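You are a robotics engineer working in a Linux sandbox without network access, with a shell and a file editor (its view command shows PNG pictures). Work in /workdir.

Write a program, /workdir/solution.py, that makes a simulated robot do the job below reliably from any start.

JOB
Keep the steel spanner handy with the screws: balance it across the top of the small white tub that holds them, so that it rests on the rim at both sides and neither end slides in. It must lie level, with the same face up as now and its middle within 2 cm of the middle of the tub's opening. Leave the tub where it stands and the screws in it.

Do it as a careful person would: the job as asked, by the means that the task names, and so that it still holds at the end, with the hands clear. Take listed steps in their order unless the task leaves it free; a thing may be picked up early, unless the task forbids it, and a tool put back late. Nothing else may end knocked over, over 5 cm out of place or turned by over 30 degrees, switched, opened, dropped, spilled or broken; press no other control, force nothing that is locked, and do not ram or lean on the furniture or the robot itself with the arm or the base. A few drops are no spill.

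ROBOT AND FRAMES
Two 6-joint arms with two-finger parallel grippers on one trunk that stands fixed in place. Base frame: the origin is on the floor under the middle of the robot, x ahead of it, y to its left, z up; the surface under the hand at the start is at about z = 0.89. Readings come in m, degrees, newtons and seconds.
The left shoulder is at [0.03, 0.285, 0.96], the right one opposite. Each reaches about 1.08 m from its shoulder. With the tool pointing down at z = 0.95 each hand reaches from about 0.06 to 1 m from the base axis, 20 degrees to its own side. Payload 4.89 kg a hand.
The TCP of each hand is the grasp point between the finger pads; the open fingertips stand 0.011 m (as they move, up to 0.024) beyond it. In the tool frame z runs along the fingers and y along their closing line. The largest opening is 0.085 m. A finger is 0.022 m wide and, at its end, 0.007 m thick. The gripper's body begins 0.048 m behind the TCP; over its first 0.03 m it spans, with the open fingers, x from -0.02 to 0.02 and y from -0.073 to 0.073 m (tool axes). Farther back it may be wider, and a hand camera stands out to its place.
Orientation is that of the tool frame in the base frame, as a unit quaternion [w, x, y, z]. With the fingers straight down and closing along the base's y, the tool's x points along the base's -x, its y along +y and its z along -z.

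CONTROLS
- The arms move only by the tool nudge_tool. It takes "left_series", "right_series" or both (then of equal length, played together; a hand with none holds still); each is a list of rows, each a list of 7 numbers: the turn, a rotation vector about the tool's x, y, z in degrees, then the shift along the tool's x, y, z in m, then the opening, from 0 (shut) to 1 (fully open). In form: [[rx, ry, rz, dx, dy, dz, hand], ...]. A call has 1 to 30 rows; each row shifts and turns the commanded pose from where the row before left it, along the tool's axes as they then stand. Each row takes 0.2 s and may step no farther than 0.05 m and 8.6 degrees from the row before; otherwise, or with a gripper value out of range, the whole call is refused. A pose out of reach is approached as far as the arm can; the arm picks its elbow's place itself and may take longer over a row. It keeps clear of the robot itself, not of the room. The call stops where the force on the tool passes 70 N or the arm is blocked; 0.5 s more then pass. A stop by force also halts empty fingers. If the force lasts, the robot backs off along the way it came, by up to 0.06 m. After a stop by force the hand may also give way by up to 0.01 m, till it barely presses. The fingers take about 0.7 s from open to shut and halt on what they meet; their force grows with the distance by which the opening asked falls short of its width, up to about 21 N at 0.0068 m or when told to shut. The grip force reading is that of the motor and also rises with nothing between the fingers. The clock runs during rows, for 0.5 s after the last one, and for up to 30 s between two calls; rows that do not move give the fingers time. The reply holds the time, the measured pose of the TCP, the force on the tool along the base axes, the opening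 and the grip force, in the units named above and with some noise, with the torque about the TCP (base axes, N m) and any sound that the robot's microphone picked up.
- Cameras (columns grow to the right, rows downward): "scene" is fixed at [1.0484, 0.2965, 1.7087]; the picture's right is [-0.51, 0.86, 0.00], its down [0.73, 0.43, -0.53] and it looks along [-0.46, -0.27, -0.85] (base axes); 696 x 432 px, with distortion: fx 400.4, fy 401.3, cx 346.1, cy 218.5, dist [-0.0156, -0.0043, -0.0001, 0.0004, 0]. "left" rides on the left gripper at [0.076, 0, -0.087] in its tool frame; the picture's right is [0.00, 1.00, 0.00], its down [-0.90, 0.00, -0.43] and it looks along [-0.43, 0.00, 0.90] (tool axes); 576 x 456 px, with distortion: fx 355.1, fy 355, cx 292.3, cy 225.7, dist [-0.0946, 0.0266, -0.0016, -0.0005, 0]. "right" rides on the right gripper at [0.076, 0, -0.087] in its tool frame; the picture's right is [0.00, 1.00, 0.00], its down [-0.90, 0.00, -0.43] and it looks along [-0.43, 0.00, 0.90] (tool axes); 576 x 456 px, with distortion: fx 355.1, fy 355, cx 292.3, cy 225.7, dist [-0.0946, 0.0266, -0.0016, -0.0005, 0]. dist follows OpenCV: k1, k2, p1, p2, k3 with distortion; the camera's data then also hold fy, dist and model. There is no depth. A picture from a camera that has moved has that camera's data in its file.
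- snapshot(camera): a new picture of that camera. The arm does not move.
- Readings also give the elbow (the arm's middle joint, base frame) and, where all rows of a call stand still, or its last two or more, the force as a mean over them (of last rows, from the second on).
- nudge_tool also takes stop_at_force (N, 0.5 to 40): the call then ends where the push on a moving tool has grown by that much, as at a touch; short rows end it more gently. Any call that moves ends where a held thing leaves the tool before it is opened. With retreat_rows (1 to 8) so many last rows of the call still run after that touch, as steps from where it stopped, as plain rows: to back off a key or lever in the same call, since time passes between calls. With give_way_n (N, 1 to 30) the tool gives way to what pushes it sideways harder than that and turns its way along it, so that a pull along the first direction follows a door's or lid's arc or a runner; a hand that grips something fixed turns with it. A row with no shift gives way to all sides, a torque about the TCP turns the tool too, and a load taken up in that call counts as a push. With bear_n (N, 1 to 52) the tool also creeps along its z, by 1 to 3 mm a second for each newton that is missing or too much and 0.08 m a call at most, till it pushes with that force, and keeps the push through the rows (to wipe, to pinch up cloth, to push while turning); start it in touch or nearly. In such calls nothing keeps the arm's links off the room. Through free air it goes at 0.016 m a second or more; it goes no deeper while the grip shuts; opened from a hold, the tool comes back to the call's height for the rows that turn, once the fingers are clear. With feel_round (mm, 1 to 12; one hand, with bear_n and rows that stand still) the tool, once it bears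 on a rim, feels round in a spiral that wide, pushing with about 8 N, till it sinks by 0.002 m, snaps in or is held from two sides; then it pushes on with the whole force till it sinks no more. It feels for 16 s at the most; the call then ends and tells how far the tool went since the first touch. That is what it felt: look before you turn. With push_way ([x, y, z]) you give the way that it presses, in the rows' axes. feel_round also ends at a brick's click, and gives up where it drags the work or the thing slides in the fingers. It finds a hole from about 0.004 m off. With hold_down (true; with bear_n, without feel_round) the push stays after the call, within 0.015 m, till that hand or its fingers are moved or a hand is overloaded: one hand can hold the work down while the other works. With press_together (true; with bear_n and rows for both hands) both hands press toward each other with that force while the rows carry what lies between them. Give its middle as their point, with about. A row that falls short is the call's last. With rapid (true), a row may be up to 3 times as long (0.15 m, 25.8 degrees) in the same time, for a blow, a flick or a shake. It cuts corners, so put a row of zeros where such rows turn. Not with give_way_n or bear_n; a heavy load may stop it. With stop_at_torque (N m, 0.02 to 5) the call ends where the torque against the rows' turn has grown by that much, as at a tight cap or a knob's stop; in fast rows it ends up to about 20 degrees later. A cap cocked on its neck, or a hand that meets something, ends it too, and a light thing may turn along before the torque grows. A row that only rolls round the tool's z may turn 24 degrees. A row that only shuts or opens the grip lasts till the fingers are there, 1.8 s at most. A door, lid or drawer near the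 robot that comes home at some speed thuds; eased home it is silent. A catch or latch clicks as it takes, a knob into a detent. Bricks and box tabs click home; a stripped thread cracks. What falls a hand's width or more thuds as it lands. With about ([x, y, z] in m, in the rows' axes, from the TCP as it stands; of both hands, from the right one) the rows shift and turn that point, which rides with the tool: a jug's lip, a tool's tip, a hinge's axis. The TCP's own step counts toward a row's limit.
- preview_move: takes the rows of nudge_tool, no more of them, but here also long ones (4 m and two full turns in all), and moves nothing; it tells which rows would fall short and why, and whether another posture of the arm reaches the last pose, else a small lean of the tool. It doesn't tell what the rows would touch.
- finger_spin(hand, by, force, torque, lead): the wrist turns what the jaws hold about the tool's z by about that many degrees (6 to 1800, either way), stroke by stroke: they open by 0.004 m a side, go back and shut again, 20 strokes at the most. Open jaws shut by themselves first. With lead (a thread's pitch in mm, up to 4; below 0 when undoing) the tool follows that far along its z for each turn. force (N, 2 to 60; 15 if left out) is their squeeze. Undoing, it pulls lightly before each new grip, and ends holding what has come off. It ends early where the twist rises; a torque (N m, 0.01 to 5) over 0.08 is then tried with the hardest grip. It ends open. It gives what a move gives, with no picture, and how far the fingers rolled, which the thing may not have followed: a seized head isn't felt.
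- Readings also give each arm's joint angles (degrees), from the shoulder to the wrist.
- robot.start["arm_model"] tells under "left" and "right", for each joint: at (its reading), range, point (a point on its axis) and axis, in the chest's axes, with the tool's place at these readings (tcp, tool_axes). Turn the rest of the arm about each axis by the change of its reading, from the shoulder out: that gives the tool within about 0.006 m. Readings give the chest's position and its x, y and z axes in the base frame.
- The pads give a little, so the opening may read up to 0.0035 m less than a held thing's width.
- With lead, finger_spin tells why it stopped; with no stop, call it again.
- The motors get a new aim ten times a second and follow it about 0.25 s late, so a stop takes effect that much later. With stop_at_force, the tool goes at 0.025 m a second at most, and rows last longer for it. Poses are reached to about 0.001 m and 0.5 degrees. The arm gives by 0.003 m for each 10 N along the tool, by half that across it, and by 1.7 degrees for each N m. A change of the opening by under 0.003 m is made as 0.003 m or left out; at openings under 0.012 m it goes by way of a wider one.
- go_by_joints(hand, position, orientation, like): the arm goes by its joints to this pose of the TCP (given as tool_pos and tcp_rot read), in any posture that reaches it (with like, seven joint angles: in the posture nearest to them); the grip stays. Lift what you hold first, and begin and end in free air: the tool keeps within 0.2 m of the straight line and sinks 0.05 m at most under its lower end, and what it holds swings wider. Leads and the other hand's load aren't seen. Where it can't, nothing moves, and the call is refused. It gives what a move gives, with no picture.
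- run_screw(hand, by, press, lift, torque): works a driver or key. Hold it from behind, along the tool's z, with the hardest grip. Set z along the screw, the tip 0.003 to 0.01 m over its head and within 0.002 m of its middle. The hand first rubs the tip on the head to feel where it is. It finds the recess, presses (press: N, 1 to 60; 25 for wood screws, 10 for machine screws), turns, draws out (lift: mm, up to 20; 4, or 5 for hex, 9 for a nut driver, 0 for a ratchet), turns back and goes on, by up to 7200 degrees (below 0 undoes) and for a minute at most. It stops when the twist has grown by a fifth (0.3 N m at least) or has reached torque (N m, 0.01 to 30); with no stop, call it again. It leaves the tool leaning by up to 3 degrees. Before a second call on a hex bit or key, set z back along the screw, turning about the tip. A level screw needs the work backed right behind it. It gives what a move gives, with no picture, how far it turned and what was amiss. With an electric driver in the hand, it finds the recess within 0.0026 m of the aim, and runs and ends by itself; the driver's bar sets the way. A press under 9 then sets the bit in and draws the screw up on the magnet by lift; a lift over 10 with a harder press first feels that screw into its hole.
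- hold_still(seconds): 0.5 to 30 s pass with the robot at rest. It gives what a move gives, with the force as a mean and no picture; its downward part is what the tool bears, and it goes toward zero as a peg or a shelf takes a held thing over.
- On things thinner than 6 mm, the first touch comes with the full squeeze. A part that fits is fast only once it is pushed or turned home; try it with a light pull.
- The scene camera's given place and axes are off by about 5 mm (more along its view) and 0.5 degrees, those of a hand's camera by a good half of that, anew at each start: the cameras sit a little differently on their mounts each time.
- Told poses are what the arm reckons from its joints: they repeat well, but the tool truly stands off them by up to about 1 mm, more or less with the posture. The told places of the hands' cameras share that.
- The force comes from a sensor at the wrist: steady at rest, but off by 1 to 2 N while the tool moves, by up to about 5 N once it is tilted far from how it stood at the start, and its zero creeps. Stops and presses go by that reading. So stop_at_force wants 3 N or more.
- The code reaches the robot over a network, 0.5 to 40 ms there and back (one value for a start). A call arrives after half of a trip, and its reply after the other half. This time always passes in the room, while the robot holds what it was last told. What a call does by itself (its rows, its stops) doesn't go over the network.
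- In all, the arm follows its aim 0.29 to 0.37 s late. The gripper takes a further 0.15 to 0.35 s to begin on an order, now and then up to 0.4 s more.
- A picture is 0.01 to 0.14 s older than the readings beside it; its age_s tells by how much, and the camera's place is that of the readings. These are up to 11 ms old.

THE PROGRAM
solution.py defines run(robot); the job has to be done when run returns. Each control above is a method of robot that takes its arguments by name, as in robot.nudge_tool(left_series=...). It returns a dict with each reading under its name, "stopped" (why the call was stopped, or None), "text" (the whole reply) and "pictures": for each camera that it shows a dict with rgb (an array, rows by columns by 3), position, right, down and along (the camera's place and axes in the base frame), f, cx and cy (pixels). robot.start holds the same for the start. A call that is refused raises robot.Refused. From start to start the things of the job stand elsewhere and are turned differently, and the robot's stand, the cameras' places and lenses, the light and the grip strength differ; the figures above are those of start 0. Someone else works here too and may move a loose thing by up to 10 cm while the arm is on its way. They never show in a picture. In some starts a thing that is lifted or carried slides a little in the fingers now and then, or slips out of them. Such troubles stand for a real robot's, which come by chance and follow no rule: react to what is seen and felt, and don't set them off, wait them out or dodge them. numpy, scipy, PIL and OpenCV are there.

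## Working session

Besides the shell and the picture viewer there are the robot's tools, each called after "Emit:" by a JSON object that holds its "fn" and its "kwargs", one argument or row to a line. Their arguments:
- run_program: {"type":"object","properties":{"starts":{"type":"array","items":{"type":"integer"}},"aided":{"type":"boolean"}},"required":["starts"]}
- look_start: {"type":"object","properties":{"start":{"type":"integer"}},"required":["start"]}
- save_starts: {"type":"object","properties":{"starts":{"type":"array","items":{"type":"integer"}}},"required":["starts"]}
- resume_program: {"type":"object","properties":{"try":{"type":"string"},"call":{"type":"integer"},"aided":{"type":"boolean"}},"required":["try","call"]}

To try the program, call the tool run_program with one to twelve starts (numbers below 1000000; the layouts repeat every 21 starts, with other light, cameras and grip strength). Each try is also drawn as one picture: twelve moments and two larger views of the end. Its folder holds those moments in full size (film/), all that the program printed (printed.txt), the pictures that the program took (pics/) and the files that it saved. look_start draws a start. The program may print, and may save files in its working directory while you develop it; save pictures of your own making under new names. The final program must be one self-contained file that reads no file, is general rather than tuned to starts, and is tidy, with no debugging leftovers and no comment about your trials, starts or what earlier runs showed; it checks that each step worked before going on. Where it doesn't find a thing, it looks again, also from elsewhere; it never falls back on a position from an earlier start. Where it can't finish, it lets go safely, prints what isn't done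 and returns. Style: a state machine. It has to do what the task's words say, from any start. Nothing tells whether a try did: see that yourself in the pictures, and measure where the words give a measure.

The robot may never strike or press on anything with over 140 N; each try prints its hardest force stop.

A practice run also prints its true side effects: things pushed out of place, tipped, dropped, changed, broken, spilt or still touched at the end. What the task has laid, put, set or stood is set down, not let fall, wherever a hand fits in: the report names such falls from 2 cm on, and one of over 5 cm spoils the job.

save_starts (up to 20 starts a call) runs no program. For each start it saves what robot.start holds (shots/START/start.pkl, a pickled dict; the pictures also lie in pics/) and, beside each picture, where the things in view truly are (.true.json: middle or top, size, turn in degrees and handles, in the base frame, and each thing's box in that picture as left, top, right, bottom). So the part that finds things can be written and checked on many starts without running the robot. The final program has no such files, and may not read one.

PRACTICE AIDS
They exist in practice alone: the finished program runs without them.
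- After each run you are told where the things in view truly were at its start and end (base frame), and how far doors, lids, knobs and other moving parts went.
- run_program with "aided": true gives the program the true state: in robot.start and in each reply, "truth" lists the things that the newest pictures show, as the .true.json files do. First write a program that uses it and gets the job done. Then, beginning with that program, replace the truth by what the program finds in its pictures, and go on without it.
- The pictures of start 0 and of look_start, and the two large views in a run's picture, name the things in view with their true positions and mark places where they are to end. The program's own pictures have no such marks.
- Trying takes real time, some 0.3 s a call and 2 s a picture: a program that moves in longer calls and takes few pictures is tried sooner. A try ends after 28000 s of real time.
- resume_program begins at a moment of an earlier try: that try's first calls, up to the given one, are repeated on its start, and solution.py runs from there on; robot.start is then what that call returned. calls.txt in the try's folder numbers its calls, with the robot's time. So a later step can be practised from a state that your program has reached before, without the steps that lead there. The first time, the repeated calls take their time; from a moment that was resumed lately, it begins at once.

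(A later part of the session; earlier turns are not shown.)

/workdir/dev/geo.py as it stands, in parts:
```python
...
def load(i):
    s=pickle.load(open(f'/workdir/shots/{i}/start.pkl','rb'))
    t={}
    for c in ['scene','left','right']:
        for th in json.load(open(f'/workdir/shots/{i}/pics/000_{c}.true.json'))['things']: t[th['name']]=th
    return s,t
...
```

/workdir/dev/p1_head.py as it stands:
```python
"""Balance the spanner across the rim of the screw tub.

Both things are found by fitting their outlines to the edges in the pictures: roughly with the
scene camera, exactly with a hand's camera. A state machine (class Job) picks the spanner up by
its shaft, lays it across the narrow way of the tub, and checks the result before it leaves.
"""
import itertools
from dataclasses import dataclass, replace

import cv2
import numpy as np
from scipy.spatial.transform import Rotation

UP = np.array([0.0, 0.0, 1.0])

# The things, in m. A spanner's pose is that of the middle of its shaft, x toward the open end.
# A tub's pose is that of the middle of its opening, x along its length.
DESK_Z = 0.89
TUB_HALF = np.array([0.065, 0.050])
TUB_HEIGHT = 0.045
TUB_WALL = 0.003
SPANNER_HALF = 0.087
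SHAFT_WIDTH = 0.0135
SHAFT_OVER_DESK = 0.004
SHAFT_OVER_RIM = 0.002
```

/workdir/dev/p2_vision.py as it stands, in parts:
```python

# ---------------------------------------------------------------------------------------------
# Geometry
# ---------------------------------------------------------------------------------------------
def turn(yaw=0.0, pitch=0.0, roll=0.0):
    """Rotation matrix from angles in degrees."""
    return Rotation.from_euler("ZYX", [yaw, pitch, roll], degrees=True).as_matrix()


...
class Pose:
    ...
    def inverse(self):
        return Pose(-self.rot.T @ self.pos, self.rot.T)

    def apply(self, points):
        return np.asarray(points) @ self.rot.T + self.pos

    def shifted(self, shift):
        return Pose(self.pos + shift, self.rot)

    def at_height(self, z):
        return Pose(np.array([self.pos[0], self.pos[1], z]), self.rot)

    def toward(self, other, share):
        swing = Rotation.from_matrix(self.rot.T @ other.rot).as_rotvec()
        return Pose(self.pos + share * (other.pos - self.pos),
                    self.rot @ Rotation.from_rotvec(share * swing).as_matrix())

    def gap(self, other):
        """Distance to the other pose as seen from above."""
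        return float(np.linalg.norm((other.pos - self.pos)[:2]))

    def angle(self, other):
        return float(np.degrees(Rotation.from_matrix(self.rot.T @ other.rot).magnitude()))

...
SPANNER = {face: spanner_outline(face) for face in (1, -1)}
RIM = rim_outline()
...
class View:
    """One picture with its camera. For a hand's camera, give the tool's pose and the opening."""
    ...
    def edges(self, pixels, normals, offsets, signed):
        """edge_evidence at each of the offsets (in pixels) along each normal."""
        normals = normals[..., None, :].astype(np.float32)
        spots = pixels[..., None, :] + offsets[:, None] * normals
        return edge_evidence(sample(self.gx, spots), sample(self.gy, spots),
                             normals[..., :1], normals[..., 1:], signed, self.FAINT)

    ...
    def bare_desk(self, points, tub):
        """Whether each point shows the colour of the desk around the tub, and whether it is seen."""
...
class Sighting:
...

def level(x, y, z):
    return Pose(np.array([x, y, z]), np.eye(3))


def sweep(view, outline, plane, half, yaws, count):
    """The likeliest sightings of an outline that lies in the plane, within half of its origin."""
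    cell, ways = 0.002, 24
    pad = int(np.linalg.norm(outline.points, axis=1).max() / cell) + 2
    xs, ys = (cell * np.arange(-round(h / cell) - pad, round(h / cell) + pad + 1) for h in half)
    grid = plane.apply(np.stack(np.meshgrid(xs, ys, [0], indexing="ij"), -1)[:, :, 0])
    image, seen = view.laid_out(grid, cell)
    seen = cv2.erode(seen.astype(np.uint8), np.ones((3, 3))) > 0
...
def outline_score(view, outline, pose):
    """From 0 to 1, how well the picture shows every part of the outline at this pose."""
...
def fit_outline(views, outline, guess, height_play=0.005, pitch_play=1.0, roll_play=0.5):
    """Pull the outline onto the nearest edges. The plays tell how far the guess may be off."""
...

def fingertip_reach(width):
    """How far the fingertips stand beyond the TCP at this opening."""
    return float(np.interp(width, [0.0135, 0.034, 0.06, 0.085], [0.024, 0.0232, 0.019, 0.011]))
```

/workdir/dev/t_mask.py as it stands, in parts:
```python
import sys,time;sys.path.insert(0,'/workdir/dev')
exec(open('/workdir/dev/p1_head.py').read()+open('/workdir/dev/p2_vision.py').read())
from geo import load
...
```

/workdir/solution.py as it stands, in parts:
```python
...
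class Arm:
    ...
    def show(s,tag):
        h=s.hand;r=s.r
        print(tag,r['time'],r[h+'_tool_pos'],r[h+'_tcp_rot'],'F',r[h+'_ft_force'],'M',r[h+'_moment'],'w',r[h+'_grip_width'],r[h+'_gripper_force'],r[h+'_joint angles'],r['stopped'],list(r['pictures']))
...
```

View /workdir/dev/r.png

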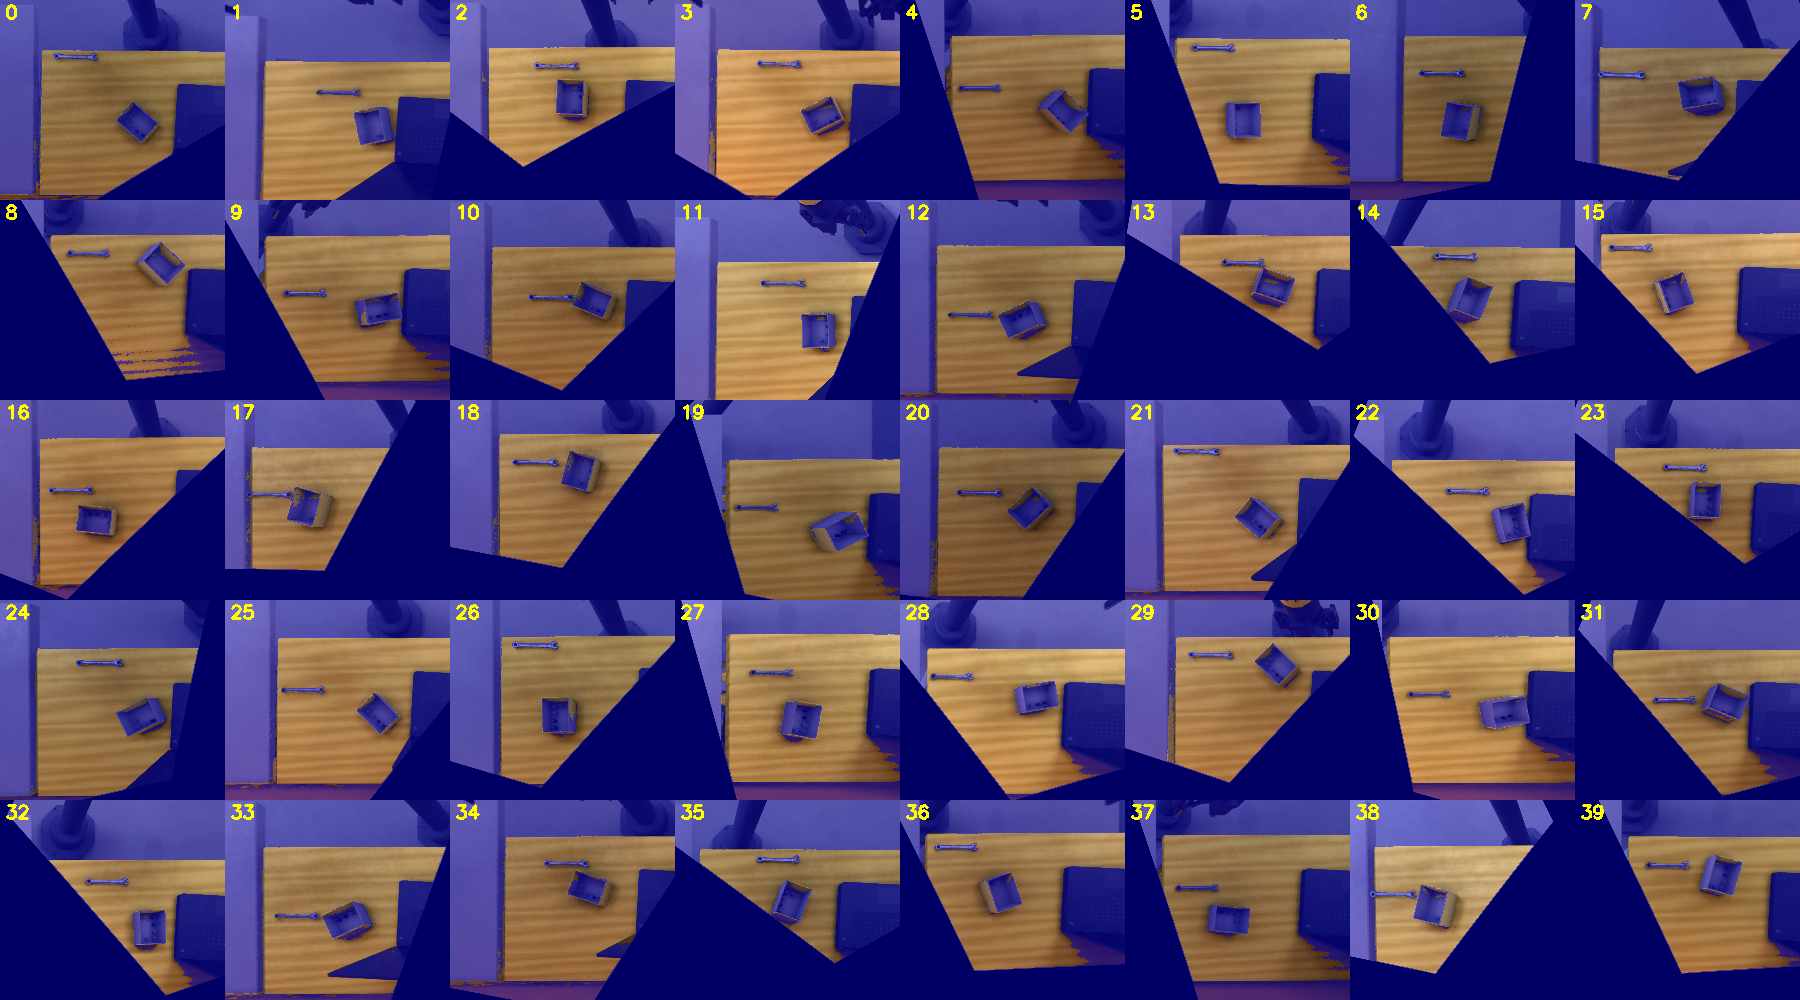

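```bash
cd /workdir; python3 - <<'E'
s=open('dev/p2_vision.py').read()
a=s.index('def fingertip_reach(')
s=s[:a]+'''def fitted(view, outline, guesses, face=1, **plays):
    poses = [fit_outline([view], outline, guess.pose, **plays) for guess in guesses]
    return [Sighting(pose, outline_score(view, outline, pose), face) for pose in poses]


def best_of(sightings, count):
    return sorted(sightings, key=lambda sighting: -sighting.score)[:count]


def convincing(sightings, least):
    best = best_of(sightings, 1)
    return best[0] if best and best[0].score >= least else None


def search_area(near, z):
    """Plane and half size of the search: around a known pose, or all that the arms can reach."""
    if near is None:
        return level(0.75, 0.0, z), (0.35, 0.5)
    return level(*near.pos[:2], z), (0.14, 0.14)


def find_tub(view, near=None):
    guesses = sweep(view, RIM, *search_area(near, DESK_Z + TUB_HEIGHT), range(0, 180, 3), 8)
    return convincing(fitted(view, RIM, guesses, pitch_play=0.3, roll_play=0.3), TUB_SCORE)


def spanners_on_desk(view, tub, near, face):
    """Sightings on the desk; those without bare desk beside them count for less."""
    beside = [(x, y, -SHAFT_OVER_DESK) for x in np.linspace(-0.08, 0.08, 11) for y in (-0.025, 0.025)]
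    area = search_area(near, DESK_Z + SHAFT_OVER_DESK)
    guesses = sweep(view, SPANNER[face], *area, range(0, 360, 3), 4 if near else 12)
    for sighting in fitted(view, SPANNER[face], guesses, face):
        if tub is not None:
            bare, seen = view.bare_desk(sighting.pose.apply(beside), tub)
            share = (bare.sum() + 1) / (seen.sum() + 1)
            sighting = replace(sighting, score=sighting.score * min(0.5 + share, 1))
        yield sighting


def spanners_on_rim(view, tub, face):
    plane = tub.shifted(SHAFT_OVER_RIM * UP)
    guesses = sweep(view, SPANNER[face], plane, TUB_HALF, range(0, 360, 3), 3)
    return fitted(view, SPANNER[face], guesses, face)


def spanners_leaning(view, tub, face):
    """Sightings that rest on one side of the rim, with an end down in the tub or on the desk."""
    yaws = [yaw for yaw in range(0, 360, 3) if abs(yaw % 180 - 90) >= 30]
    guesses = []
    for side, sign, slope in itertools.product(range(4), (1, -1), (13, 16, 19, 22, 25, 29, 34, 40)):
        edge = Pose(turn(90 * side) @ [TUB_HALF[side % 2] - TUB_WALL / 2, 0, SHAFT_OVER_RIM],
                    turn(90 * side, sign * slope))
        plane = tub @ edge @ level(sign * 0.04, 0, 0)
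        guesses += sweep(view, SPANNER[face], plane, (0.046, 0.09), yaws, 1)
    return fitted(view, SPANNER[face], best_of(guesses, 12), face, pitch_play=4, roll_play=4)


def find_spanner(view, tub, near=None):
    sightings = []
    for face in SPANNER:
        sightings += spanners_on_desk(view, tub, near, face)
    if tub is not None and (near is None or near.gap(tub) < 0.25):
        for face in SPANNER:
            sightings += spanners_on_rim(view, tub, face)
        if not convincing(sightings, SURE_SCORE):
            for face in SPANNER:
                sightings += spanners_leaning(view, tub, face)
    return convincing(sightings, SPANNER_SCORE)


def find_spanner_at(view, expected, face):
    """The spanner where it is expected, give or take a slide along it or a dip of one end."""
    guesses = []
    for pitch in range(-24, 25, 3):
        plane = Pose(expected.pos, expected.rot @ turn(pitch=pitch))
        guesses += sweep(view, SPANNER[face], plane, (0.04, 0.008), (-3, 0, 3), 1)
    guesses = [Sighting(expected, 1.0), *best_of(guesses, 5)]
    return convincing(fitted(view, SPANNER[face], guesses, face, height_play=0.003, pitch_play=4),
                      SPANNER_SCORE)
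'''
s=s.replace('''# ---------------------------------------------------------------------------------------------
# Outlines''','''def level(x, y, z):
    return Pose(np.array([x, y, z], float), np.eye(3))


def fingertip_reach(width):
    """How far the fingertips stand beyond the TCP at this opening."""
    return float(np.interp(width, [0.0135, 0.034, 0.06, FULL_OPENING], [0.024, 0.0232, 0.019, 0.011]))


# ---------------------------------------------------------------------------------------------
# Outlines''')
s=s.replace('''def level(x, y, z):
    return Pose(np.array([x, y, z]), np.eye(3))


''','')
open('dev/p2_vision.py','w').write(s)
E
cat >> dev/p1_head.py <<'E'
# Least share of an outline that a picture has to show.
TUB_SCORE = 0.48
SPANNER_SCORE = 0.6
SURE_SCORE = 0.7

# The hand, in m and N.
FULL_OPENING = 0.085
FINGER_HALF_WIDTH = 0.011
FINGER_ROOM = 0.009
TOUCH_FORCE = 3.0
CARRY_OVER_RIM = 0.014
LOOK_HEIGHT = 0.085

# A lay is accepted within these, in m and degrees.
MIDDLE_TOLERANCE = 0.013
LEVEL_TOLERANCE = 3.5

# Awkwardness of a one-handed plan from which passing the spanner over by the desk is better.
RELAY_COST = 4.5

E
cat > dev/p3_arm.py <<'E'


# ---------------------------------------------------------------------------------------------
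# Arms
# ---------------------------------------------------------------------------------------------

class Interrupted(Exception):
    """A move through free air did not get there."""


def pointing_down(yaw):
    return turn(yaw, 0, 180)


class Arm:
    def __init__(self, robot, hand, readings):
        self.robot, self.hand, self.readings = robot, hand, readings
        self.side = 1 if hand == "left" else -1
        self.aim = self.pose
        self.opening = FULL_OPENING
        self.rest = Pose(np.array([0.42, 0.42 * self.side, 1.15]), pointing_down(180))

        model = robot.start["arm_model"][hand]
        point, hinge = np.array(model["point"]), np.array(model["axis"][1])
        tcp, tool_z = np.array(model["tcp"]), self.pose.rot[:, 2]
        self.shoulder = point[0] + robot.start["chest position"]
        self.hand_length = (tcp - point[5]) @ tool_z
        wrist = tcp - self.hand_length * tool_z
        self.wrist_aside = (wrist - point[0]) @ hinge
        links = np.diff([point[1], point[3], point[4], wrist], axis=0)
        upper_arm, forearm, self.wrist_link = np.linalg.norm(np.cross(links, hinge), axis=1)
        self.stretch = upper_arm + forearm

    @property
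    def pose(self):
        w, x, y, z = self.readings[f"{self.hand}_tcp_rot"]
        return Pose(np.array(self.readings[f"{self.hand}_tool_pos"], float),
                    Rotation.from_quat([x, y, z, w]).as_matrix())

    @property
    def width(self):
        return self.readings[f"{self.hand}_grip_width"]

    @property
    def holding(self):
        return self.opening == 0 and 0.002 < self.width < 0.035

    def posture(self, pose):
        """For a tool pose: the stretch to spare (m), the arm's heading and the wrist's twist."""
        wrist = pose.pos - self.hand_length * pose.rot[:, 2] - self.shoulder
        aside = np.clip(self.wrist_aside / np.hypot(wrist[0], wrist[1]), -1, 1)
        heading = np.arctan2(wrist[1], wrist[0]) - np.arcsin(aside)
        hinge = np.array([-np.sin(heading), np.cos(heading), 0])
        hinge_x, hinge_y, _ = hinge @ pose.rot
        twist = np.arctan2(hinge_x, hinge_y)
        outward = pose.rot @ [-np.cos(twist), np.sin(twist), 0]
        span = np.linalg.norm(wrist - self.wrist_link * outward - self.wrist_aside * hinge)
        return self.stretch - span, np.degrees(heading), -np.degrees(twist)

    def reaches(self, pose, spare=0.005):
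        stretch, _, twist = self.posture(pose)
        return stretch >= spare and abs(twist) <= 165

    def leaned_into_reach(self, pose, pivot):
        """The pose, swung about the pivot toward the shoulder as far as it takes to reach it."""
        hinge = np.cross(pose.pos - self.shoulder, UP)
        for lean in np.radians(np.arange(0, 41, 2)):
            swing = Rotation.from_rotvec(lean * hinge / np.linalg.norm(hinge)).as_matrix()
            leaned = Pose(pivot + swing @ (pose.pos - pivot), swing @ pose.rot)
            if self.posture(leaned)[0] >= 0.005:
                break
        return leaned

    def play(self, rows, **options):
        """Run rows of turn and shift; tells why they were stopped, if they were."""
        rows = [[*map(float, row), self.opening / FULL_OPENING] for row in rows]
        stopped = None
        while rows and not stopped:
            reply = self.robot.nudge_tool(**{f"{self.hand}_series": rows[:30]}, **options)
            self.readings.update(reply)
            rows, stopped = rows[30:], reply["stopped"]
        return stopped

    def follow(self, targets, step, **options):
        """Go through the poses in straight lines, by step (m) a row; tells what stopped it."""
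        rows, last = [], self.aim
        for target in targets:
            start = last
            count = int(max(np.linalg.norm(target.pos - start.pos) / step,
                            start.angle(target) / min(8, 500 * step))) + 1
            for i in range(count):
                pose = start.toward(target, (i + 1) / count)
                row = last.inverse() @ pose
                rows.append([*Rotation.from_matrix(row.rot).as_rotvec(degrees=True), *row.pos])
                last = pose
        stopped = self.play(rows, **options)
        if not stopped and (np.linalg.norm(self.pose.pos - last.pos) > 0.006
                            or self.pose.angle(last) > 3):
            stopped = "the hand fell short"
        self.aim = self.pose if stopped else last
        return stopped

    def move(self, *targets, step=0.02):
        stopped = self.follow(targets, step)
        if stopped:
            raise Interrupted(stopped)

    def travel(self, target, step=0.035):
        """Like move, but the hand turns the way that keeps the wrist off its stops."""
        _, headings, twists = np.array([self.posture(self.aim), self.posture(target)]).T
        by = []
        if abs(np.diff(headings + twists)[0]) > 150:
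            halfway = turn(np.diff(headings + twists)[0] / 2) @ self.aim.rot
            by = [Pose((self.aim.pos + target.pos) / 2, halfway)]
        self.move(*by, target, step=step)

    def feel(self, target, step=0.001, force=TOUCH_FORCE):
        """Creep toward the pose; tells whether something was touched on the way."""
        return bool(self.follow([target], step, stop_at_force=force))

    def set_opening(self, width):
        self.opening = width
        self.play([[0] * 6] * 3)

    def rise(self, z):
        """Straight up until the TCP is at least at z, leaning where the reach ends."""
        if self.aim.pos[2] < z - 0.002:
            above = self.aim.at_height(z)
            self.move(self.leaned_into_reach(above, above.apply([0, 0, fingertip_reach(self.width)])))

    def park(self):
        if np.linalg.norm(self.aim.pos - self.rest.pos) > 0.02:
            self.rise(DESK_Z + TUB_HEIGHT + 0.07)
            self.travel(self.rest)

    def look(self):
        """A picture from the hand's camera, once the arm and the fingers have come to rest."""
        self.play([[0] * 6] * 2)
        picture = self.robot.snapshot(camera=self.hand)["pictures"][self.hand]
        return View(picture, self.pose, self.width)


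# ---------------------------------------------------------------------------------------------
# Planning
# ---------------------------------------------------------------------------------------------

@dataclass(frozen=True)
class Grip:
    """How the hand takes the spanner: across it, by its edges."""

    facing: int     # 0 with the hand's camera over the open end, 180 over the ring
    lean: float     # of the hand along the spanner, in degrees
    shift: float    # from the spanner's middle toward its open end

    @property
    def width(self):
        return 0.02 if self.shift < -0.06 else 0.03 if self.shift > 0.06 else SHAFT_WIDTH

    @property
    def opening(self):
        return self.width + 2 * FINGER_ROOM

    @property
    def cost(self):
        return 0.4 * bool(self.facing) + (self.lean / 10) ** 2 + abs(self.shift) / 0.012

    def tool(self, spanner):
        """The tool's pose; its fingertips reach farther past a shaft that is clear of the desk."""
        flat = on_desk(spanner)
        rot = turn(spanner.yaw, self.lean + (0 if flat else spanner.pitch)) @ pointing_down(self.facing)
        corner = FINGER_HALF_WIDTH * abs(np.sin(np.radians(self.lean)))
        tips = spanner.apply([self.shift, 0, 0])
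        tips[2] = DESK_Z + corner if flat else tips[2] - 0.007
        return Pose(tips - fingertip_reach(self.width) * rot[:, 2], rot)


GRIP_SHIFTS = (0, 0.01, -0.01, 0.02, -0.02, 0.035, -0.035, 0.05, -0.05, 0.073, -0.0775)
GRIP_LEANS = (0, 4, -4, 8, -8, 12, -12, 16, -16, 21, -21, 26, -26)
FARTHEST_LAYING_SHIFT = 0.028

# Poses of the spanner across the tub, in the tub's axes, from the plainest to the most awkward.
LAYS = sorted((((skew / 9) ** 2 + (roll / 9) ** 2 + (shift / 0.005) ** 2,
                Pose(np.array([shift, 0, SHAFT_OVER_RIM]), turn(yaw + skew, 0, roll)))
               for yaw in (90, -90) for skew in (0, 8, -8, 16, -16) for shift in (0, 0.005, -0.005)
               for roll in range(-27, 28, 3)), key=lambda lay: lay[0])


def on_desk(spanner):
    return spanner.pos[2] < DESK_Z + 0.02 and abs(spanner.pitch) < 7


def well_laid(spanner, tub):
    """Whether it lies level on the rim, in the middle, with both ends well beyond the rim."""
    local = tub.inverse() @ spanner
    ends = local.apply([(SPANNER_HALF, 0, 0), (-SPANNER_HALF, 0, 0)])[:, :2]
    return bool(np.linalg.norm(local.pos[:2]) < MIDDLE_TOLERANCE
                and abs(local.pos[2] - SHAFT_OVER_RIM) < 0.008
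                and abs(spanner.pitch) < LEVEL_TOLERANCE
                and (abs(ends) - TUB_HALF).max(1).min() > 0.02)


def beyond_rim(points, tub):
    """How far outside the tub's walls each point lies from above (inside: below 0), and its
    height over the rim."""
    local = tub.inverse().apply(points)
    return (abs(local[..., :2]) - TUB_HALF).max(-1), local[..., 2]


def fingers_clear(tool, opening, tub):
    tip = fingertip_reach(opening)
    hull = [(x, side * (opening / 2 + share * thickness), tip - up)
            for up, thickness in ((0, 0.007), (0.012, 0.013), (0.028, 0.015), (0.044, 0.022))
            for x in np.linspace(-FINGER_HALF_WIDTH, FINGER_HALF_WIDTH, 4)
            for share in (0, 0.35, 0.7, 1) for side in (1, -1)]
    outside, height = beyond_rim(tool.apply(hull), tub)
    return not np.any((abs(outside + TUB_WALL / 2) < 0.006) & (height < 0.003))


def twist_cost(arm, tool):
    """A far twisted wrist puts the hand's camera out toward whatever stands behind the work."""
    return (max(abs(arm.posture(tool)[2]) - 110, 0) / 40) ** 2


def possible_picks(arms, spanner, tub):
    """(cost, arm, grip) for each way to take the spanner, as near its middle as the tub allows."""
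    picks = []
    for facing, lean in itertools.product((0, 180), GRIP_LEANS):
        grips = (Grip(facing, lean, shift) for shift in GRIP_SHIFTS)
        grip = next((g for g in grips if fingers_clear(g.tool(spanner), g.opening, tub)), None)
        if grip is None or abs(grip.tool(spanner).pitch) > 32:
            continue
        tool = grip.tool(spanner)
        lifted = tool.shifted(clearing_lift(spanner, tub) * UP)
        picks += [(grip.cost + twist_cost(arm, tool), arm, grip)
                  for arm in arms if arm.reaches(lifted, 0.007)]
    return sorted(picks, key=lambda pick: pick[0])


def clearing_lift(spanner, tub):
    """How far the spanner has to rise for its lower end to pass over the rim."""
    lower_end = spanner.pos[2] - SPANNER_HALF * abs(spanner.rot[2, 0])
    return tub.pos[2] + CARRY_OVER_RIM - lower_end


def plan_lay(arm, tool, spanner, tub, spare=0.005, limit=np.inf):
    """(cost, tool pose) of the best way to lay the spanner, held as now, across the tub."""
    grasp, twist = spanner.inverse() @ tool, arm.posture(tool)[2]
    tub = Pose(tub.pos, turn(tub.yaw))
    best = None
    for cost, lay in LAYS:
        if cost >= limit:
            break
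        target = tub @ lay @ grasp
        if arm.reaches(target.shifted(CARRY_OVER_RIM * UP), spare):
            cost += twist_cost(arm, target) + ((arm.posture(target)[2] - twist) / 120) ** 2
            if cost < limit:
                limit, best = cost, (cost, target)
    return best


def plan_pick(picks, spanner, tub):
    """(cost, arm, grip) of the best among the picks that can also lay the spanner."""
    best, limit = None, np.inf
    for cost, arm, grip in picks:
        if cost < limit and abs(grip.shift) < FARTHEST_LAYING_SHIFT:
            gripped = Pose(spanner.pos, turn(spanner.yaw, spanner.pitch))
            lay = plan_lay(arm, grip.tool(spanner), gripped, tub, 0.012, limit - cost)
            if lay:
                limit = cost + lay[0]
                best = limit, arm, grip
    return best


def free_places(overview, left_by, near, tub):
    """Poses for the spanner on bare desk and well clear of the tub, the nearest first.

    left_by is where the spanner itself lay when the overview was taken.
    """
    footprint = np.array([(x, y, -SHAFT_OVER_DESK) for x in np.linspace(-0.1, 0.1, 21)
                          for y in np.linspace(-0.035, 0.035, 7)])
    steps = np.arange(-0.3, 0.31, 0.02)
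    ways = sorted(itertools.product(steps, steps, (0, 30, -30, 60, -60, 90)),
                  key=lambda way: np.hypot(way[0], way[1]) + abs(way[2]) / 600)
    for dx, dy, swing in ways:
        place = Pose(near.pos + [dx, dy, 0], turn(near.yaw + swing)).at_height(DESK_Z + SHAFT_OVER_DESK)
        points = place.apply(footprint)
        if beyond_rim(points, tub)[0].min() > 0.02:
            vacated = (abs(left_by.inverse().apply(points)[:, :2]) < [0.1, 0.025]).all(1)
            if (overview(points) | vacated).mean() > 0.97:
                yield place
E
cat > dev/p4_job.py <<'E'


# ---------------------------------------------------------------------------------------------
# The job
# ---------------------------------------------------------------------------------------------

class Job:
    """Each state is a method that does one step, checks it, and returns the next state."""

    MOST_VISITS = {"survey": 6, "plan": 24, "grasp": 9, "align": 24, "set_aside": 6, "regroup": 9}

    def __init__(self, robot):
        self.robot = robot
        readings = dict(robot.start)
        self.arms = [Arm(robot, hand, readings) for hand in ("left", "right")]
        self.arm = self.arms[0]
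        self.tub = self.spanner = None      # their poses as last seen
        self.face = None                    # the spanner's face that is up now
        self.wanted_face = None             # and the one that was up at first
        self.desk = self.desk_spanner = None
        self.grip = None
        self.hold = None                    # the held spanner's pose in the tool's axes
        self.relay = False                  # whether this pick only moves it on the desk
        self.lay = None                     # the tool's pose with the spanner on the rim
        self.thorough = False
        self.trouble = "the spanner is not on the tub"

    def run(self):
        visits = dict.fromkeys(self.MOST_VISITS, 0)
        state = self.survey
        while state:
            name = state.__name__
            if name in visits:
                visits[name] += 1
                if visits[name] > self.MOST_VISITS[name]:
                    state = self.fail(f"the step '{name}' kept failing")
            try:
                state = state()
            except (Interrupted, self.robot.Refused) as reason:
                print(f"{name}: {reason}")
                state = self.regroup

    def fail(self, trouble):
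        self.trouble = trouble
        return self.give_up

    # Looking

    def scene_view(self):
        return View(self.robot.snapshot(camera="scene")["pictures"]["scene"])

    def overviews(self):
        """Views of the desk: by the scene camera, again with the arms away, then by the hands."""
        yield self.scene_view()
        self.park_all()
        yield self.scene_view()
        for arm in self.arms:
            arm.opening = FULL_OPENING
            for x, y in ((0.62, 0.15), (0.76, 0.15), (0.7, 0.02)):
                arm.travel(Pose(np.array([x, y * arm.side, 1.15]), pointing_down(180)))
                yield arm.look()
            arm.park()

    def park_all(self):
        for arm in sorted(self.arms, key=lambda other: other is not self.arm):
            arm.park()

    def look_down_on(self, tool, spanner, height=LOOK_HEIGHT):
        """Bring the open hand over the tool pose and look; tells whether the spanner was seen."""
        arm = self.arm
        above = (tool @ level(0.012, 0, -height)).shifted(np.zeros(3))
        arm.rise(DESK_Z + TUB_HEIGHT + 0.05)
        arm.opening = FULL_OPENING
        arm.travel(arm.leaned_into_reach(above, spanner.pos))
        view = arm.look()
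        self.tub_seen = self.see_tub(view)
        sighting = find_spanner(view, self.tub, spanner)
        if sighting:
            self.spanner, self.face = sighting.pose, sighting.face
            self.wanted_face = self.wanted_face or self.face
        return sighting is not None

    def see_tub(self, view):
        sighting = find_tub(view, self.tub)
        if sighting:
            self.tub = sighting.pose
        return sighting is not None

    def see_held(self, view):
        sighting = find_spanner_at(view, self.arm.pose @ self.hold, self.face)
        if sighting:
            self.spanner = sighting.pose
            self.hold = self.arm.pose.inverse() @ sighting.pose
        return sighting is not None

    # States

    def survey(self):
        """Find the tub and the spanner anywhere on the desk."""
        tubs, spanners = [], []
        for view in self.overviews():
            tub = find_tub(view)
            tubs += [tub] if tub else []
            known_tub = best_of(tubs, 1)[0].pose if tubs else None
            spanner = find_spanner(view, tub.pose if tub else known_tub)
            spanners += [spanner] if spanner else []
            if tub and spanner and self.desk is None:
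                self.desk = lambda points, view=view, tub=tub: view.bare_desk(points, tub.pose)[0]
                self.desk_spanner = spanner.pose
            if tubs and spanners and not self.thorough:
                break
        self.thorough = True
        if not (tubs and spanners):
            print(f"survey: the {'spanner' if tubs else 'tub'} is not to be seen")
            return self.survey
        self.tub, self.spanner = best_of(tubs, 1)[0].pose, best_of(spanners, 1)[0].pose
        return self.plan

    def plan(self):
        """Choose the hand and the grip; where no hand does it well alone, pass the spanner over."""
        picks = possible_picks(self.arms, self.spanner, self.tub)
        if not picks:
            return self.fail("no hand can take the spanner where it lies")
        direct = plan_pick(picks, self.spanner, self.tub)
        handy = any(arm is self.laying_arm() and grip.lean == 0 and grip.shift == 0
                    for _, arm, grip in picks)
        if direct is None and handy:
            return self.fail("the tub is out of reach")
        self.relay = direct is None or (direct[0] > RELAY_COST and not handy and on_desk(self.spanner))
        _, arm, self.grip = picks[0] if self.relay else direct
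        for other in self.arms:
            if other is not arm:
                other.park()
        self.arm = arm
        return self.approach

    def laying_arm(self):
        return min(self.arms, key=lambda arm: np.linalg.norm(self.tub.pos - arm.shoulder))

    def approach(self):
        """Go over the spanner and see exactly where it lies now."""
        spanner, tub = self.spanner, self.tub
        if not self.look_down_on(self.grip.tool(spanner), spanner):
            return self.search
        tool = self.grip.tool(self.spanner)
        if (spanner.gap(self.spanner) > 0.025 or spanner.angle(self.spanner) > 10
                or tub.gap(self.tub) > 0.025 or not fingers_clear(tool, self.grip.opening, self.tub)
                or not self.arm.reaches(tool.shifted(clearing_lift(self.spanner, self.tub) * UP))):
            return self.plan
        return self.descend

    def search(self):
        """The spanner is not where it was: look from higher up, else over the whole desk."""
        upright = Pose(self.spanner.pos, pointing_down(self.arm.aim.yaw))
        return self.judge if self.look_down_on(upright, self.spanner, 0.2) else self.survey

    def descend(self):
        """Bring the half open fingers just over the shaft, and check that it is between them."""
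        arm = self.arm
        ready = self.grip.tool(self.spanner).shifted(0.016 * UP)
        over = ready.at_height(max(ready.pos[2], DESK_Z + TUB_HEIGHT + 0.04))
        arm.opening = self.grip.opening
        arm.move(arm.leaned_into_reach(over, over.pos))
        arm.set_opening(self.grip.opening)
        if arm.feel(ready, step=0.005, force=2 * TOUCH_FORCE):
            raise Interrupted("the fingers met something on their way down")
        sighting = find_spanner_at(arm.look(), self.spanner, self.face)
        if sighting is None or sighting.pose.gap(self.spanner) > 0.008:
            return self.inspect
        self.spanner = sighting.pose
        return self.grasp

    def grasp(self):
        """Close on the spanner; on the desk, a touch first tells how low the fingertips may go."""
        arm, tool = self.arm, self.grip.tool(self.spanner)
        arm.move(tool.shifted(0.012 * UP), step=0.004)
        if on_desk(self.spanner):
            if not arm.feel(tool.shifted(-0.008 * UP)) or arm.pose.pos[2] > tool.pos[2] + 0.004:
                raise Interrupted("the fingertips did not meet the desk beside the spanner")
            sinks = fingertip_reach(self.grip.width) - fingertip_reach(arm.width)
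            arm.move(tool.at_height(arm.pose.pos[2] + sinks + 0.0006))
        elif arm.feel(tool):
            arm.move(arm.aim.shifted(0.0015 * UP))
        arm.set_opening(0)
        seen = arm.pose.inverse() @ self.spanner
        self.hold = Pose(seen.pos, (tool.inverse() @ Pose(self.spanner.pos, turn(self.spanner.yaw, self.spanner.pitch))).rot)
        if abs(arm.width - self.grip.width) > 0.005 or not self.see_held(arm.look()):
            print("grasp: the spanner is not in the fingers as planned")
            return self.release
        return self.lift

    def lift(self):
        """Raise the spanner until it would pass over the rim."""
        if self.relay:
            return self.set_aside
        self.arm.move(self.arm.aim.shifted(clearing_lift(self.spanner, self.tub) * UP), step=0.012)
        return self.carry if self.arm.holding else self.release

    def carry(self):
        """Take the spanner to just over its place on the rim."""
        arm = self.arm
        plan = plan_lay(arm, arm.aim, arm.aim @ self.hold, self.tub)
        if plan is None:
            return self.set_aside
        self.lay = plan[1]
        arm.travel(self.lay.shifted((CARRY_OVER_RIM - SHAFT_OVER_RIM) * UP), step=0.02)
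        return self.align

    def align(self):
        """See the rim and the held spanner in one picture, and correct until they line up."""
        arm = self.arm
        view = arm.look()
        if not arm.holding:
            return self.release
        if not self.see_tub(view):
            return self.carry if self.see_tub(self.scene_view()) else self.set_aside
        tips = np.array([0, 0, fingertip_reach(arm.width)])
        if not self.see_held(view) or abs(self.hold.inverse().apply(tips)[0]) > FARTHEST_LAYING_SHIFT:
            return self.set_aside
        plan = plan_lay(arm, arm.pose, self.spanner, self.tub)
        if plan is None or plan[1].gap(arm.pose) > 0.012 or plan[1].angle(arm.pose) > 7:
            return self.carry
        self.lay = plan[1]
        return self.lower

    def lower(self):
        """Let the spanner down until the rim bears it."""
        arm = self.arm
        arm.move(self.lay.shifted(0.007 * UP), step=0.005)
        touched = arm.feel(self.lay.shifted(-0.007 * UP))
        if arm.holding and not (touched and arm.pose.pos[2] < self.lay.pos[2] + 0.005):
            print("lower: the rim was not felt where it was seen")
            arm.move(self.lay.shifted((CARRY_OVER_RIM - SHAFT_OVER_RIM) * UP), step=0.005)
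            return self.align
        return self.release

    def set_aside(self):
        """Put the spanner down on free desk, where the hand nearer to the tub can take it anew."""
        arm, taker = self.arm, self.laying_arm()
        spanner = arm.aim @ self.hold
        for place in free_places(self.desk, self.desk_spanner, spanner, self.tub):
            target = place @ self.hold.inverse()
            lift = clearing_lift(place, self.tub) * UP
            takes = (Grip(facing, 0, 0).tool(place).shifted(lift) for facing in (0, 180))
            if arm.reaches(target.shifted(lift)) and any(taker.reaches(t, 0.02) for t in takes):
                break
        else:
            return self.fail("there is no free place to take the spanner anew")
        arm.move(arm.aim.shifted(max(clearing_lift(spanner, self.tub), 0) * UP), step=0.012)
        arm.travel(target.shifted(lift), step=0.02)
        arm.move(target.shifted(0.012 * UP), step=0.01)
        if not arm.feel(target.shifted(-0.008 * UP)):
            raise Interrupted("the desk was not felt under the spanner")
        return self.release

    def release(self):
        """Open the fingers a little and draw them out."""
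        arm = self.arm
        self.spanner = arm.pose @ self.hold
        self.hold = None
        arm.set_opening(self.grip.opening)
        arm.rise(arm.aim.pos[2] + 0.012)
        return self.inspect

    def inspect(self):
        """Look at the spanner from above with the empty hand."""
        tool = Pose(self.spanner.pos + 0.024 * UP, pointing_down(self.arm.aim.yaw))
        return self.judge if self.look_down_on(tool, self.spanner) else self.search

    def judge(self):
        if not (self.tub_seen and well_laid(self.spanner, self.tub)):
            return self.plan
        if self.face != self.wanted_face:
            return self.fail("the spanner lies across the tub, but with its other face up")
        return self.leave

    def leave(self):
        self.park_all()
        print(f"Done: the spanner lies across the tub, {1000 * self.spanner.gap(self.tub):.0f} mm "
              "from its middle.")

    def regroup(self):
        """After a move that was cut short: go on from what the fingers hold."""
        self.arm.aim = self.arm.pose
        self.arm.set_opening(self.arm.opening)
        if self.hold is not None:
            return self.set_aside if self.arm.holding else self.release
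        return self.inspect if self.spanner else self.survey

    def give_up(self):
        """Set down what is held, take the hands away, and say what is not done."""
        arm = self.arm
        try:
            if arm.holding:
                arm.feel(arm.aim.at_height(DESK_Z), step=0.002)
                arm.set_opening(self.grip.opening)
            self.park_all()
        except (Interrupted, self.robot.Refused) as reason:
            print(f"give_up: {reason}")
        print(f"Not done: {self.trouble}.")


def run(robot):
    Job(robot).run()
E
cat > dev/p9_dev.py <<'E'


# ===== development logging =====
def _f(p): return 'None' if p is None else f"[{p.pos[0]:.4f} {p.pos[1]:.4f} {p.pos[2]:.4f}] y{p.yaw:.1f} p{p.pitch:.1f} r{np.degrees(np.arcsin(p.rot[2,1])):.1f}"
def _wrapfind(n):
    g=globals()[n]
    def w(*a,**k):
        r=g(*a,**k);print('    ',n,'None' if r is None else f'{_f(r.pose)} s={r.score:.2f} face {r.face}');return r
    globals()[n]=w
for _n in ['find_tub','find_spanner','find_spanner_at']: _wrapfind(_n)
class _Spy:
    def __init__(s,r): s.r=r;s.start=r.start;s.Refused=r.Refused;s.n=0
    def __getattr__(s,k):
        f=getattr(s.r,k)
        def w(**a):
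            s.n+=1;o=f(**a)
            if k=='snapshot':
                print('    #%d snap'%s.n,a['camera'],[(t['centre'],t['yaw'],t['tilt']) for t in o.get('truth',[]) if t['name'] in('spanner','screw tub')])
            elif k=='nudge_tool':
                h='left' if 'left_series' in a else 'right'
                print('    #%d'%s.n,h[0],len(a[h+'_series']),'t',o['time'],o[h+'_tool_pos'],'F',o[h+'_ft_force'],'w',o[h+'_grip_width'],o[h+'_gripper_force'],'elb',o[h+'_joint angles'][3],'j7',o[h+'_joint angles'][6],(o['stopped'] or '')[:110])
            return o
        return w
def _wrapstate(n):
    g=getattr(Job,n)
    def w(s):
        print('==',n,s.arm.hand,s.grip if n=='approach' else '',('relay' if s.relay else ''),('hold '+_f(s.hold)) if s.hold else '',('lay '+_f(s.lay)) if n=='lower' else '')
        return g(s)
    w.__name__=n;setattr(Job,n,w)
import inspect as _i
for _n,_g in list(vars(Job).items()):
    if _i.isfunction(_g) and len(_i.signature(_g).parameters)==1 and _n not in('run','scene_view','overviews','park_all','laying_arm'): _wrapstate(_n)
def run(robot):
    Job(_Spy(robot)).run()
E
cat > dev/build.sh <<'E'
#!/bin/sh
cd /workdir; cat dev/p1_head.py dev/p2_vision.py dev/p3_arm.py dev/p4_job.py > dev/clean.py
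cat dev/clean.py "$@" > solution.py
E
chmod +x dev/build.sh; dev/build.sh dev/p9_dev.py
cat > dev/t_plan.py <<'E'
import sys,time;sys.path.insert(0,'/workdir/dev')
from clean import *
from geo import load
class R: pass
for i in range(int(sys.argv[1]),int(sys.argv[2])):
    s,t=load(i);r=R();r.start=s;j=Job(r);v=View(s['pictures']['scene']);t0=time.time()
    tub=find_tub(v);sp=find_spanner(v,tub.pose);t1=time.time()
    picks=possible_picks(j.arms,sp.pose,tub.pose);d=plan_pick(picks,sp.pose,tub.pose)
    o=''
    if d:
        tool=d[2].tool(sp.pose);l=plan_lay(d[1],tool,sp.pose,tub.pose)[1]
        o=f'{d[0]:.1f} {d[1].hand} {d[2]} tw {d[1].posture(tool)[2]:.0f}->{d[1].posture(l)[2]:.0f} roll {np.degrees(np.arcsin(l.rot[2,1])):.0f}'
    print(i,np.round((sp.pose.pos-t['spanner']['centre'])*1000),sp.face,f'{sp.score:.2f} {tub.score:.2f}',o,f'{t1-t0:.1f}s {time.time()-t1:.1f}s')
a=j.arms[0];print(a.posture(a.pose),s['left_joint angles'],a.stretch,a.wrist_link,a.wrist_aside,a.hand_length, a.posture(Pose(np.array([.806,.056,.963]),pointing_down(87))))
E
python3 dev/t_plan.py 0 21
```

```text
0 [6. 1. 0.] 1 0.85 0.90 0.2 left Grip(facing=0, lean=4, shift=0) tw -56->-30 roll -0 2.0s 0.0s
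1 [ 2. -5. -0.] 1 0.76 0.76 0.1 left Grip(facing=0, lean=0, shift=0) tw -70->-70 roll -0 1.9s 0.0s
2 [-6. -6. -0.] 1 0.75 0.92 0.0 left Grip(facing=0, lean=0, shift=0) tw -65->-75 roll -0 2.0s 0.0s
3 [ 5.  2. -0.] 1 0.72 0.88 0.7 left Grip(facing=0, lean=0, shift=0) tw -66->35 roll -0 2.1s 0.0s
4 [-2. -0. -1.] 1 0.74 0.64 0.2 left Grip(facing=0, lean=4, shift=0) tw -61->-38 roll -0 2.1s 0.0s
5 [11. -2. -1.] 1 0.74 0.74 1.1 right Grip(facing=0, lean=-8, shift=0) tw -107->-106 roll 6 2.1s 0.0s
6 [-1.  0. -1.] 1 0.80 0.87 1.0 left Grip(facing=0, lean=0, shift=0) tw -62->-83 roll 9 2.0s 0.0s
7 [ -4. -13.   0.] 1 0.82 0.90 0.6 right Grip(facing=0, lean=4, shift=0) tw -94->-16 roll -0 2.0s 0.0s
8 [-3. -5. -1.] 1 0.82 0.61 0.0 left Grip(facing=0, lean=0, shift=0) tw -58->-34 roll -0 2.1s 0.0s
9 [-0.  6. -1.] 1 0.84 0.73 1.1 left Grip(facing=0, lean=8, shift=0) tw -63->22 roll -0 2.1s 0.1s
10 [-7.  4. -1.] 1 0.86 0.92 0.2 left Grip(facing=0, lean=0, shift=0) tw -68->-12 roll -0 2.1s 0.0s
11 [ 5.  4. -1.] 1 0.84 0.93 0.6 left Grip(facing=0, lean=4, shift=0) tw -69->-80 roll 6 1.9s 0.0s
12 [-10. -12.   0.] 1 0.76 0.78 3.4 right Grip(facing=0, lean=16, shift=0) tw -105->3 roll -0 2.1s 0.2s
13 [-2.  8. -1.] 1 0.84 0.86 0.3 left Grip(facing=0, lean=0, shift=0) tw -68->-6 roll -0 1.7s 0.0s
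14 [-8. -3. -0.] 1 0.68 0.64 0.1 left Grip(facing=0, lean=0, shift=0) tw -64->-91 roll 0 9.5s 0.0s
15 [-7. -4. -1.] 1 0.86 0.89 0.0 left Grip(facing=0, lean=0, shift=0) tw -49->-45 roll -0 2.1s 0.0s
16 [ 8. -4. -1.] 1 0.88 0.89 1.1 right Grip(facing=0, lean=4, shift=0) tw -101->-21 roll 3 2.3s 0.0s
17 [-5. -6. -1.] 1 0.79 0.87 0.1 right Grip(facing=0, lean=0, shift=0) tw -92->-119 roll -0 2.1s 0.0s
18 [ -6. -13.  -0.] 1 0.83 0.88 0.1 left Grip(facing=0, lean=0, shift=0) tw -59->-89 roll -0 2.1s 0.0s
19 [-5. 12. -1.] 1 0.73 0.54 7.5 left Grip(facing=0, lean=26, shift=0) tw -68->37 roll -0 2.3s 0.3s
20 [-1. -5. -0.] 1 0.84 0.86 1.0 left Grip(facing=0, lean=8, shift=0) tw -64->-125 roll -0 1.9s 0.1s
(np.float64(0.23264306449382177), np.float64(-2.950149646733924), np.float64(2.950149646733924)) [2.9, 3.7, 0.0, 88.8, 92.6, 90.0, 2.9] 0.8170208902177949 0.10005530999999998 -0.13413587999999996 0.242 (np.float64(0.05741409631186323), np.float64(-16.711842907009917), np.float64(-76.28815709299009))
```

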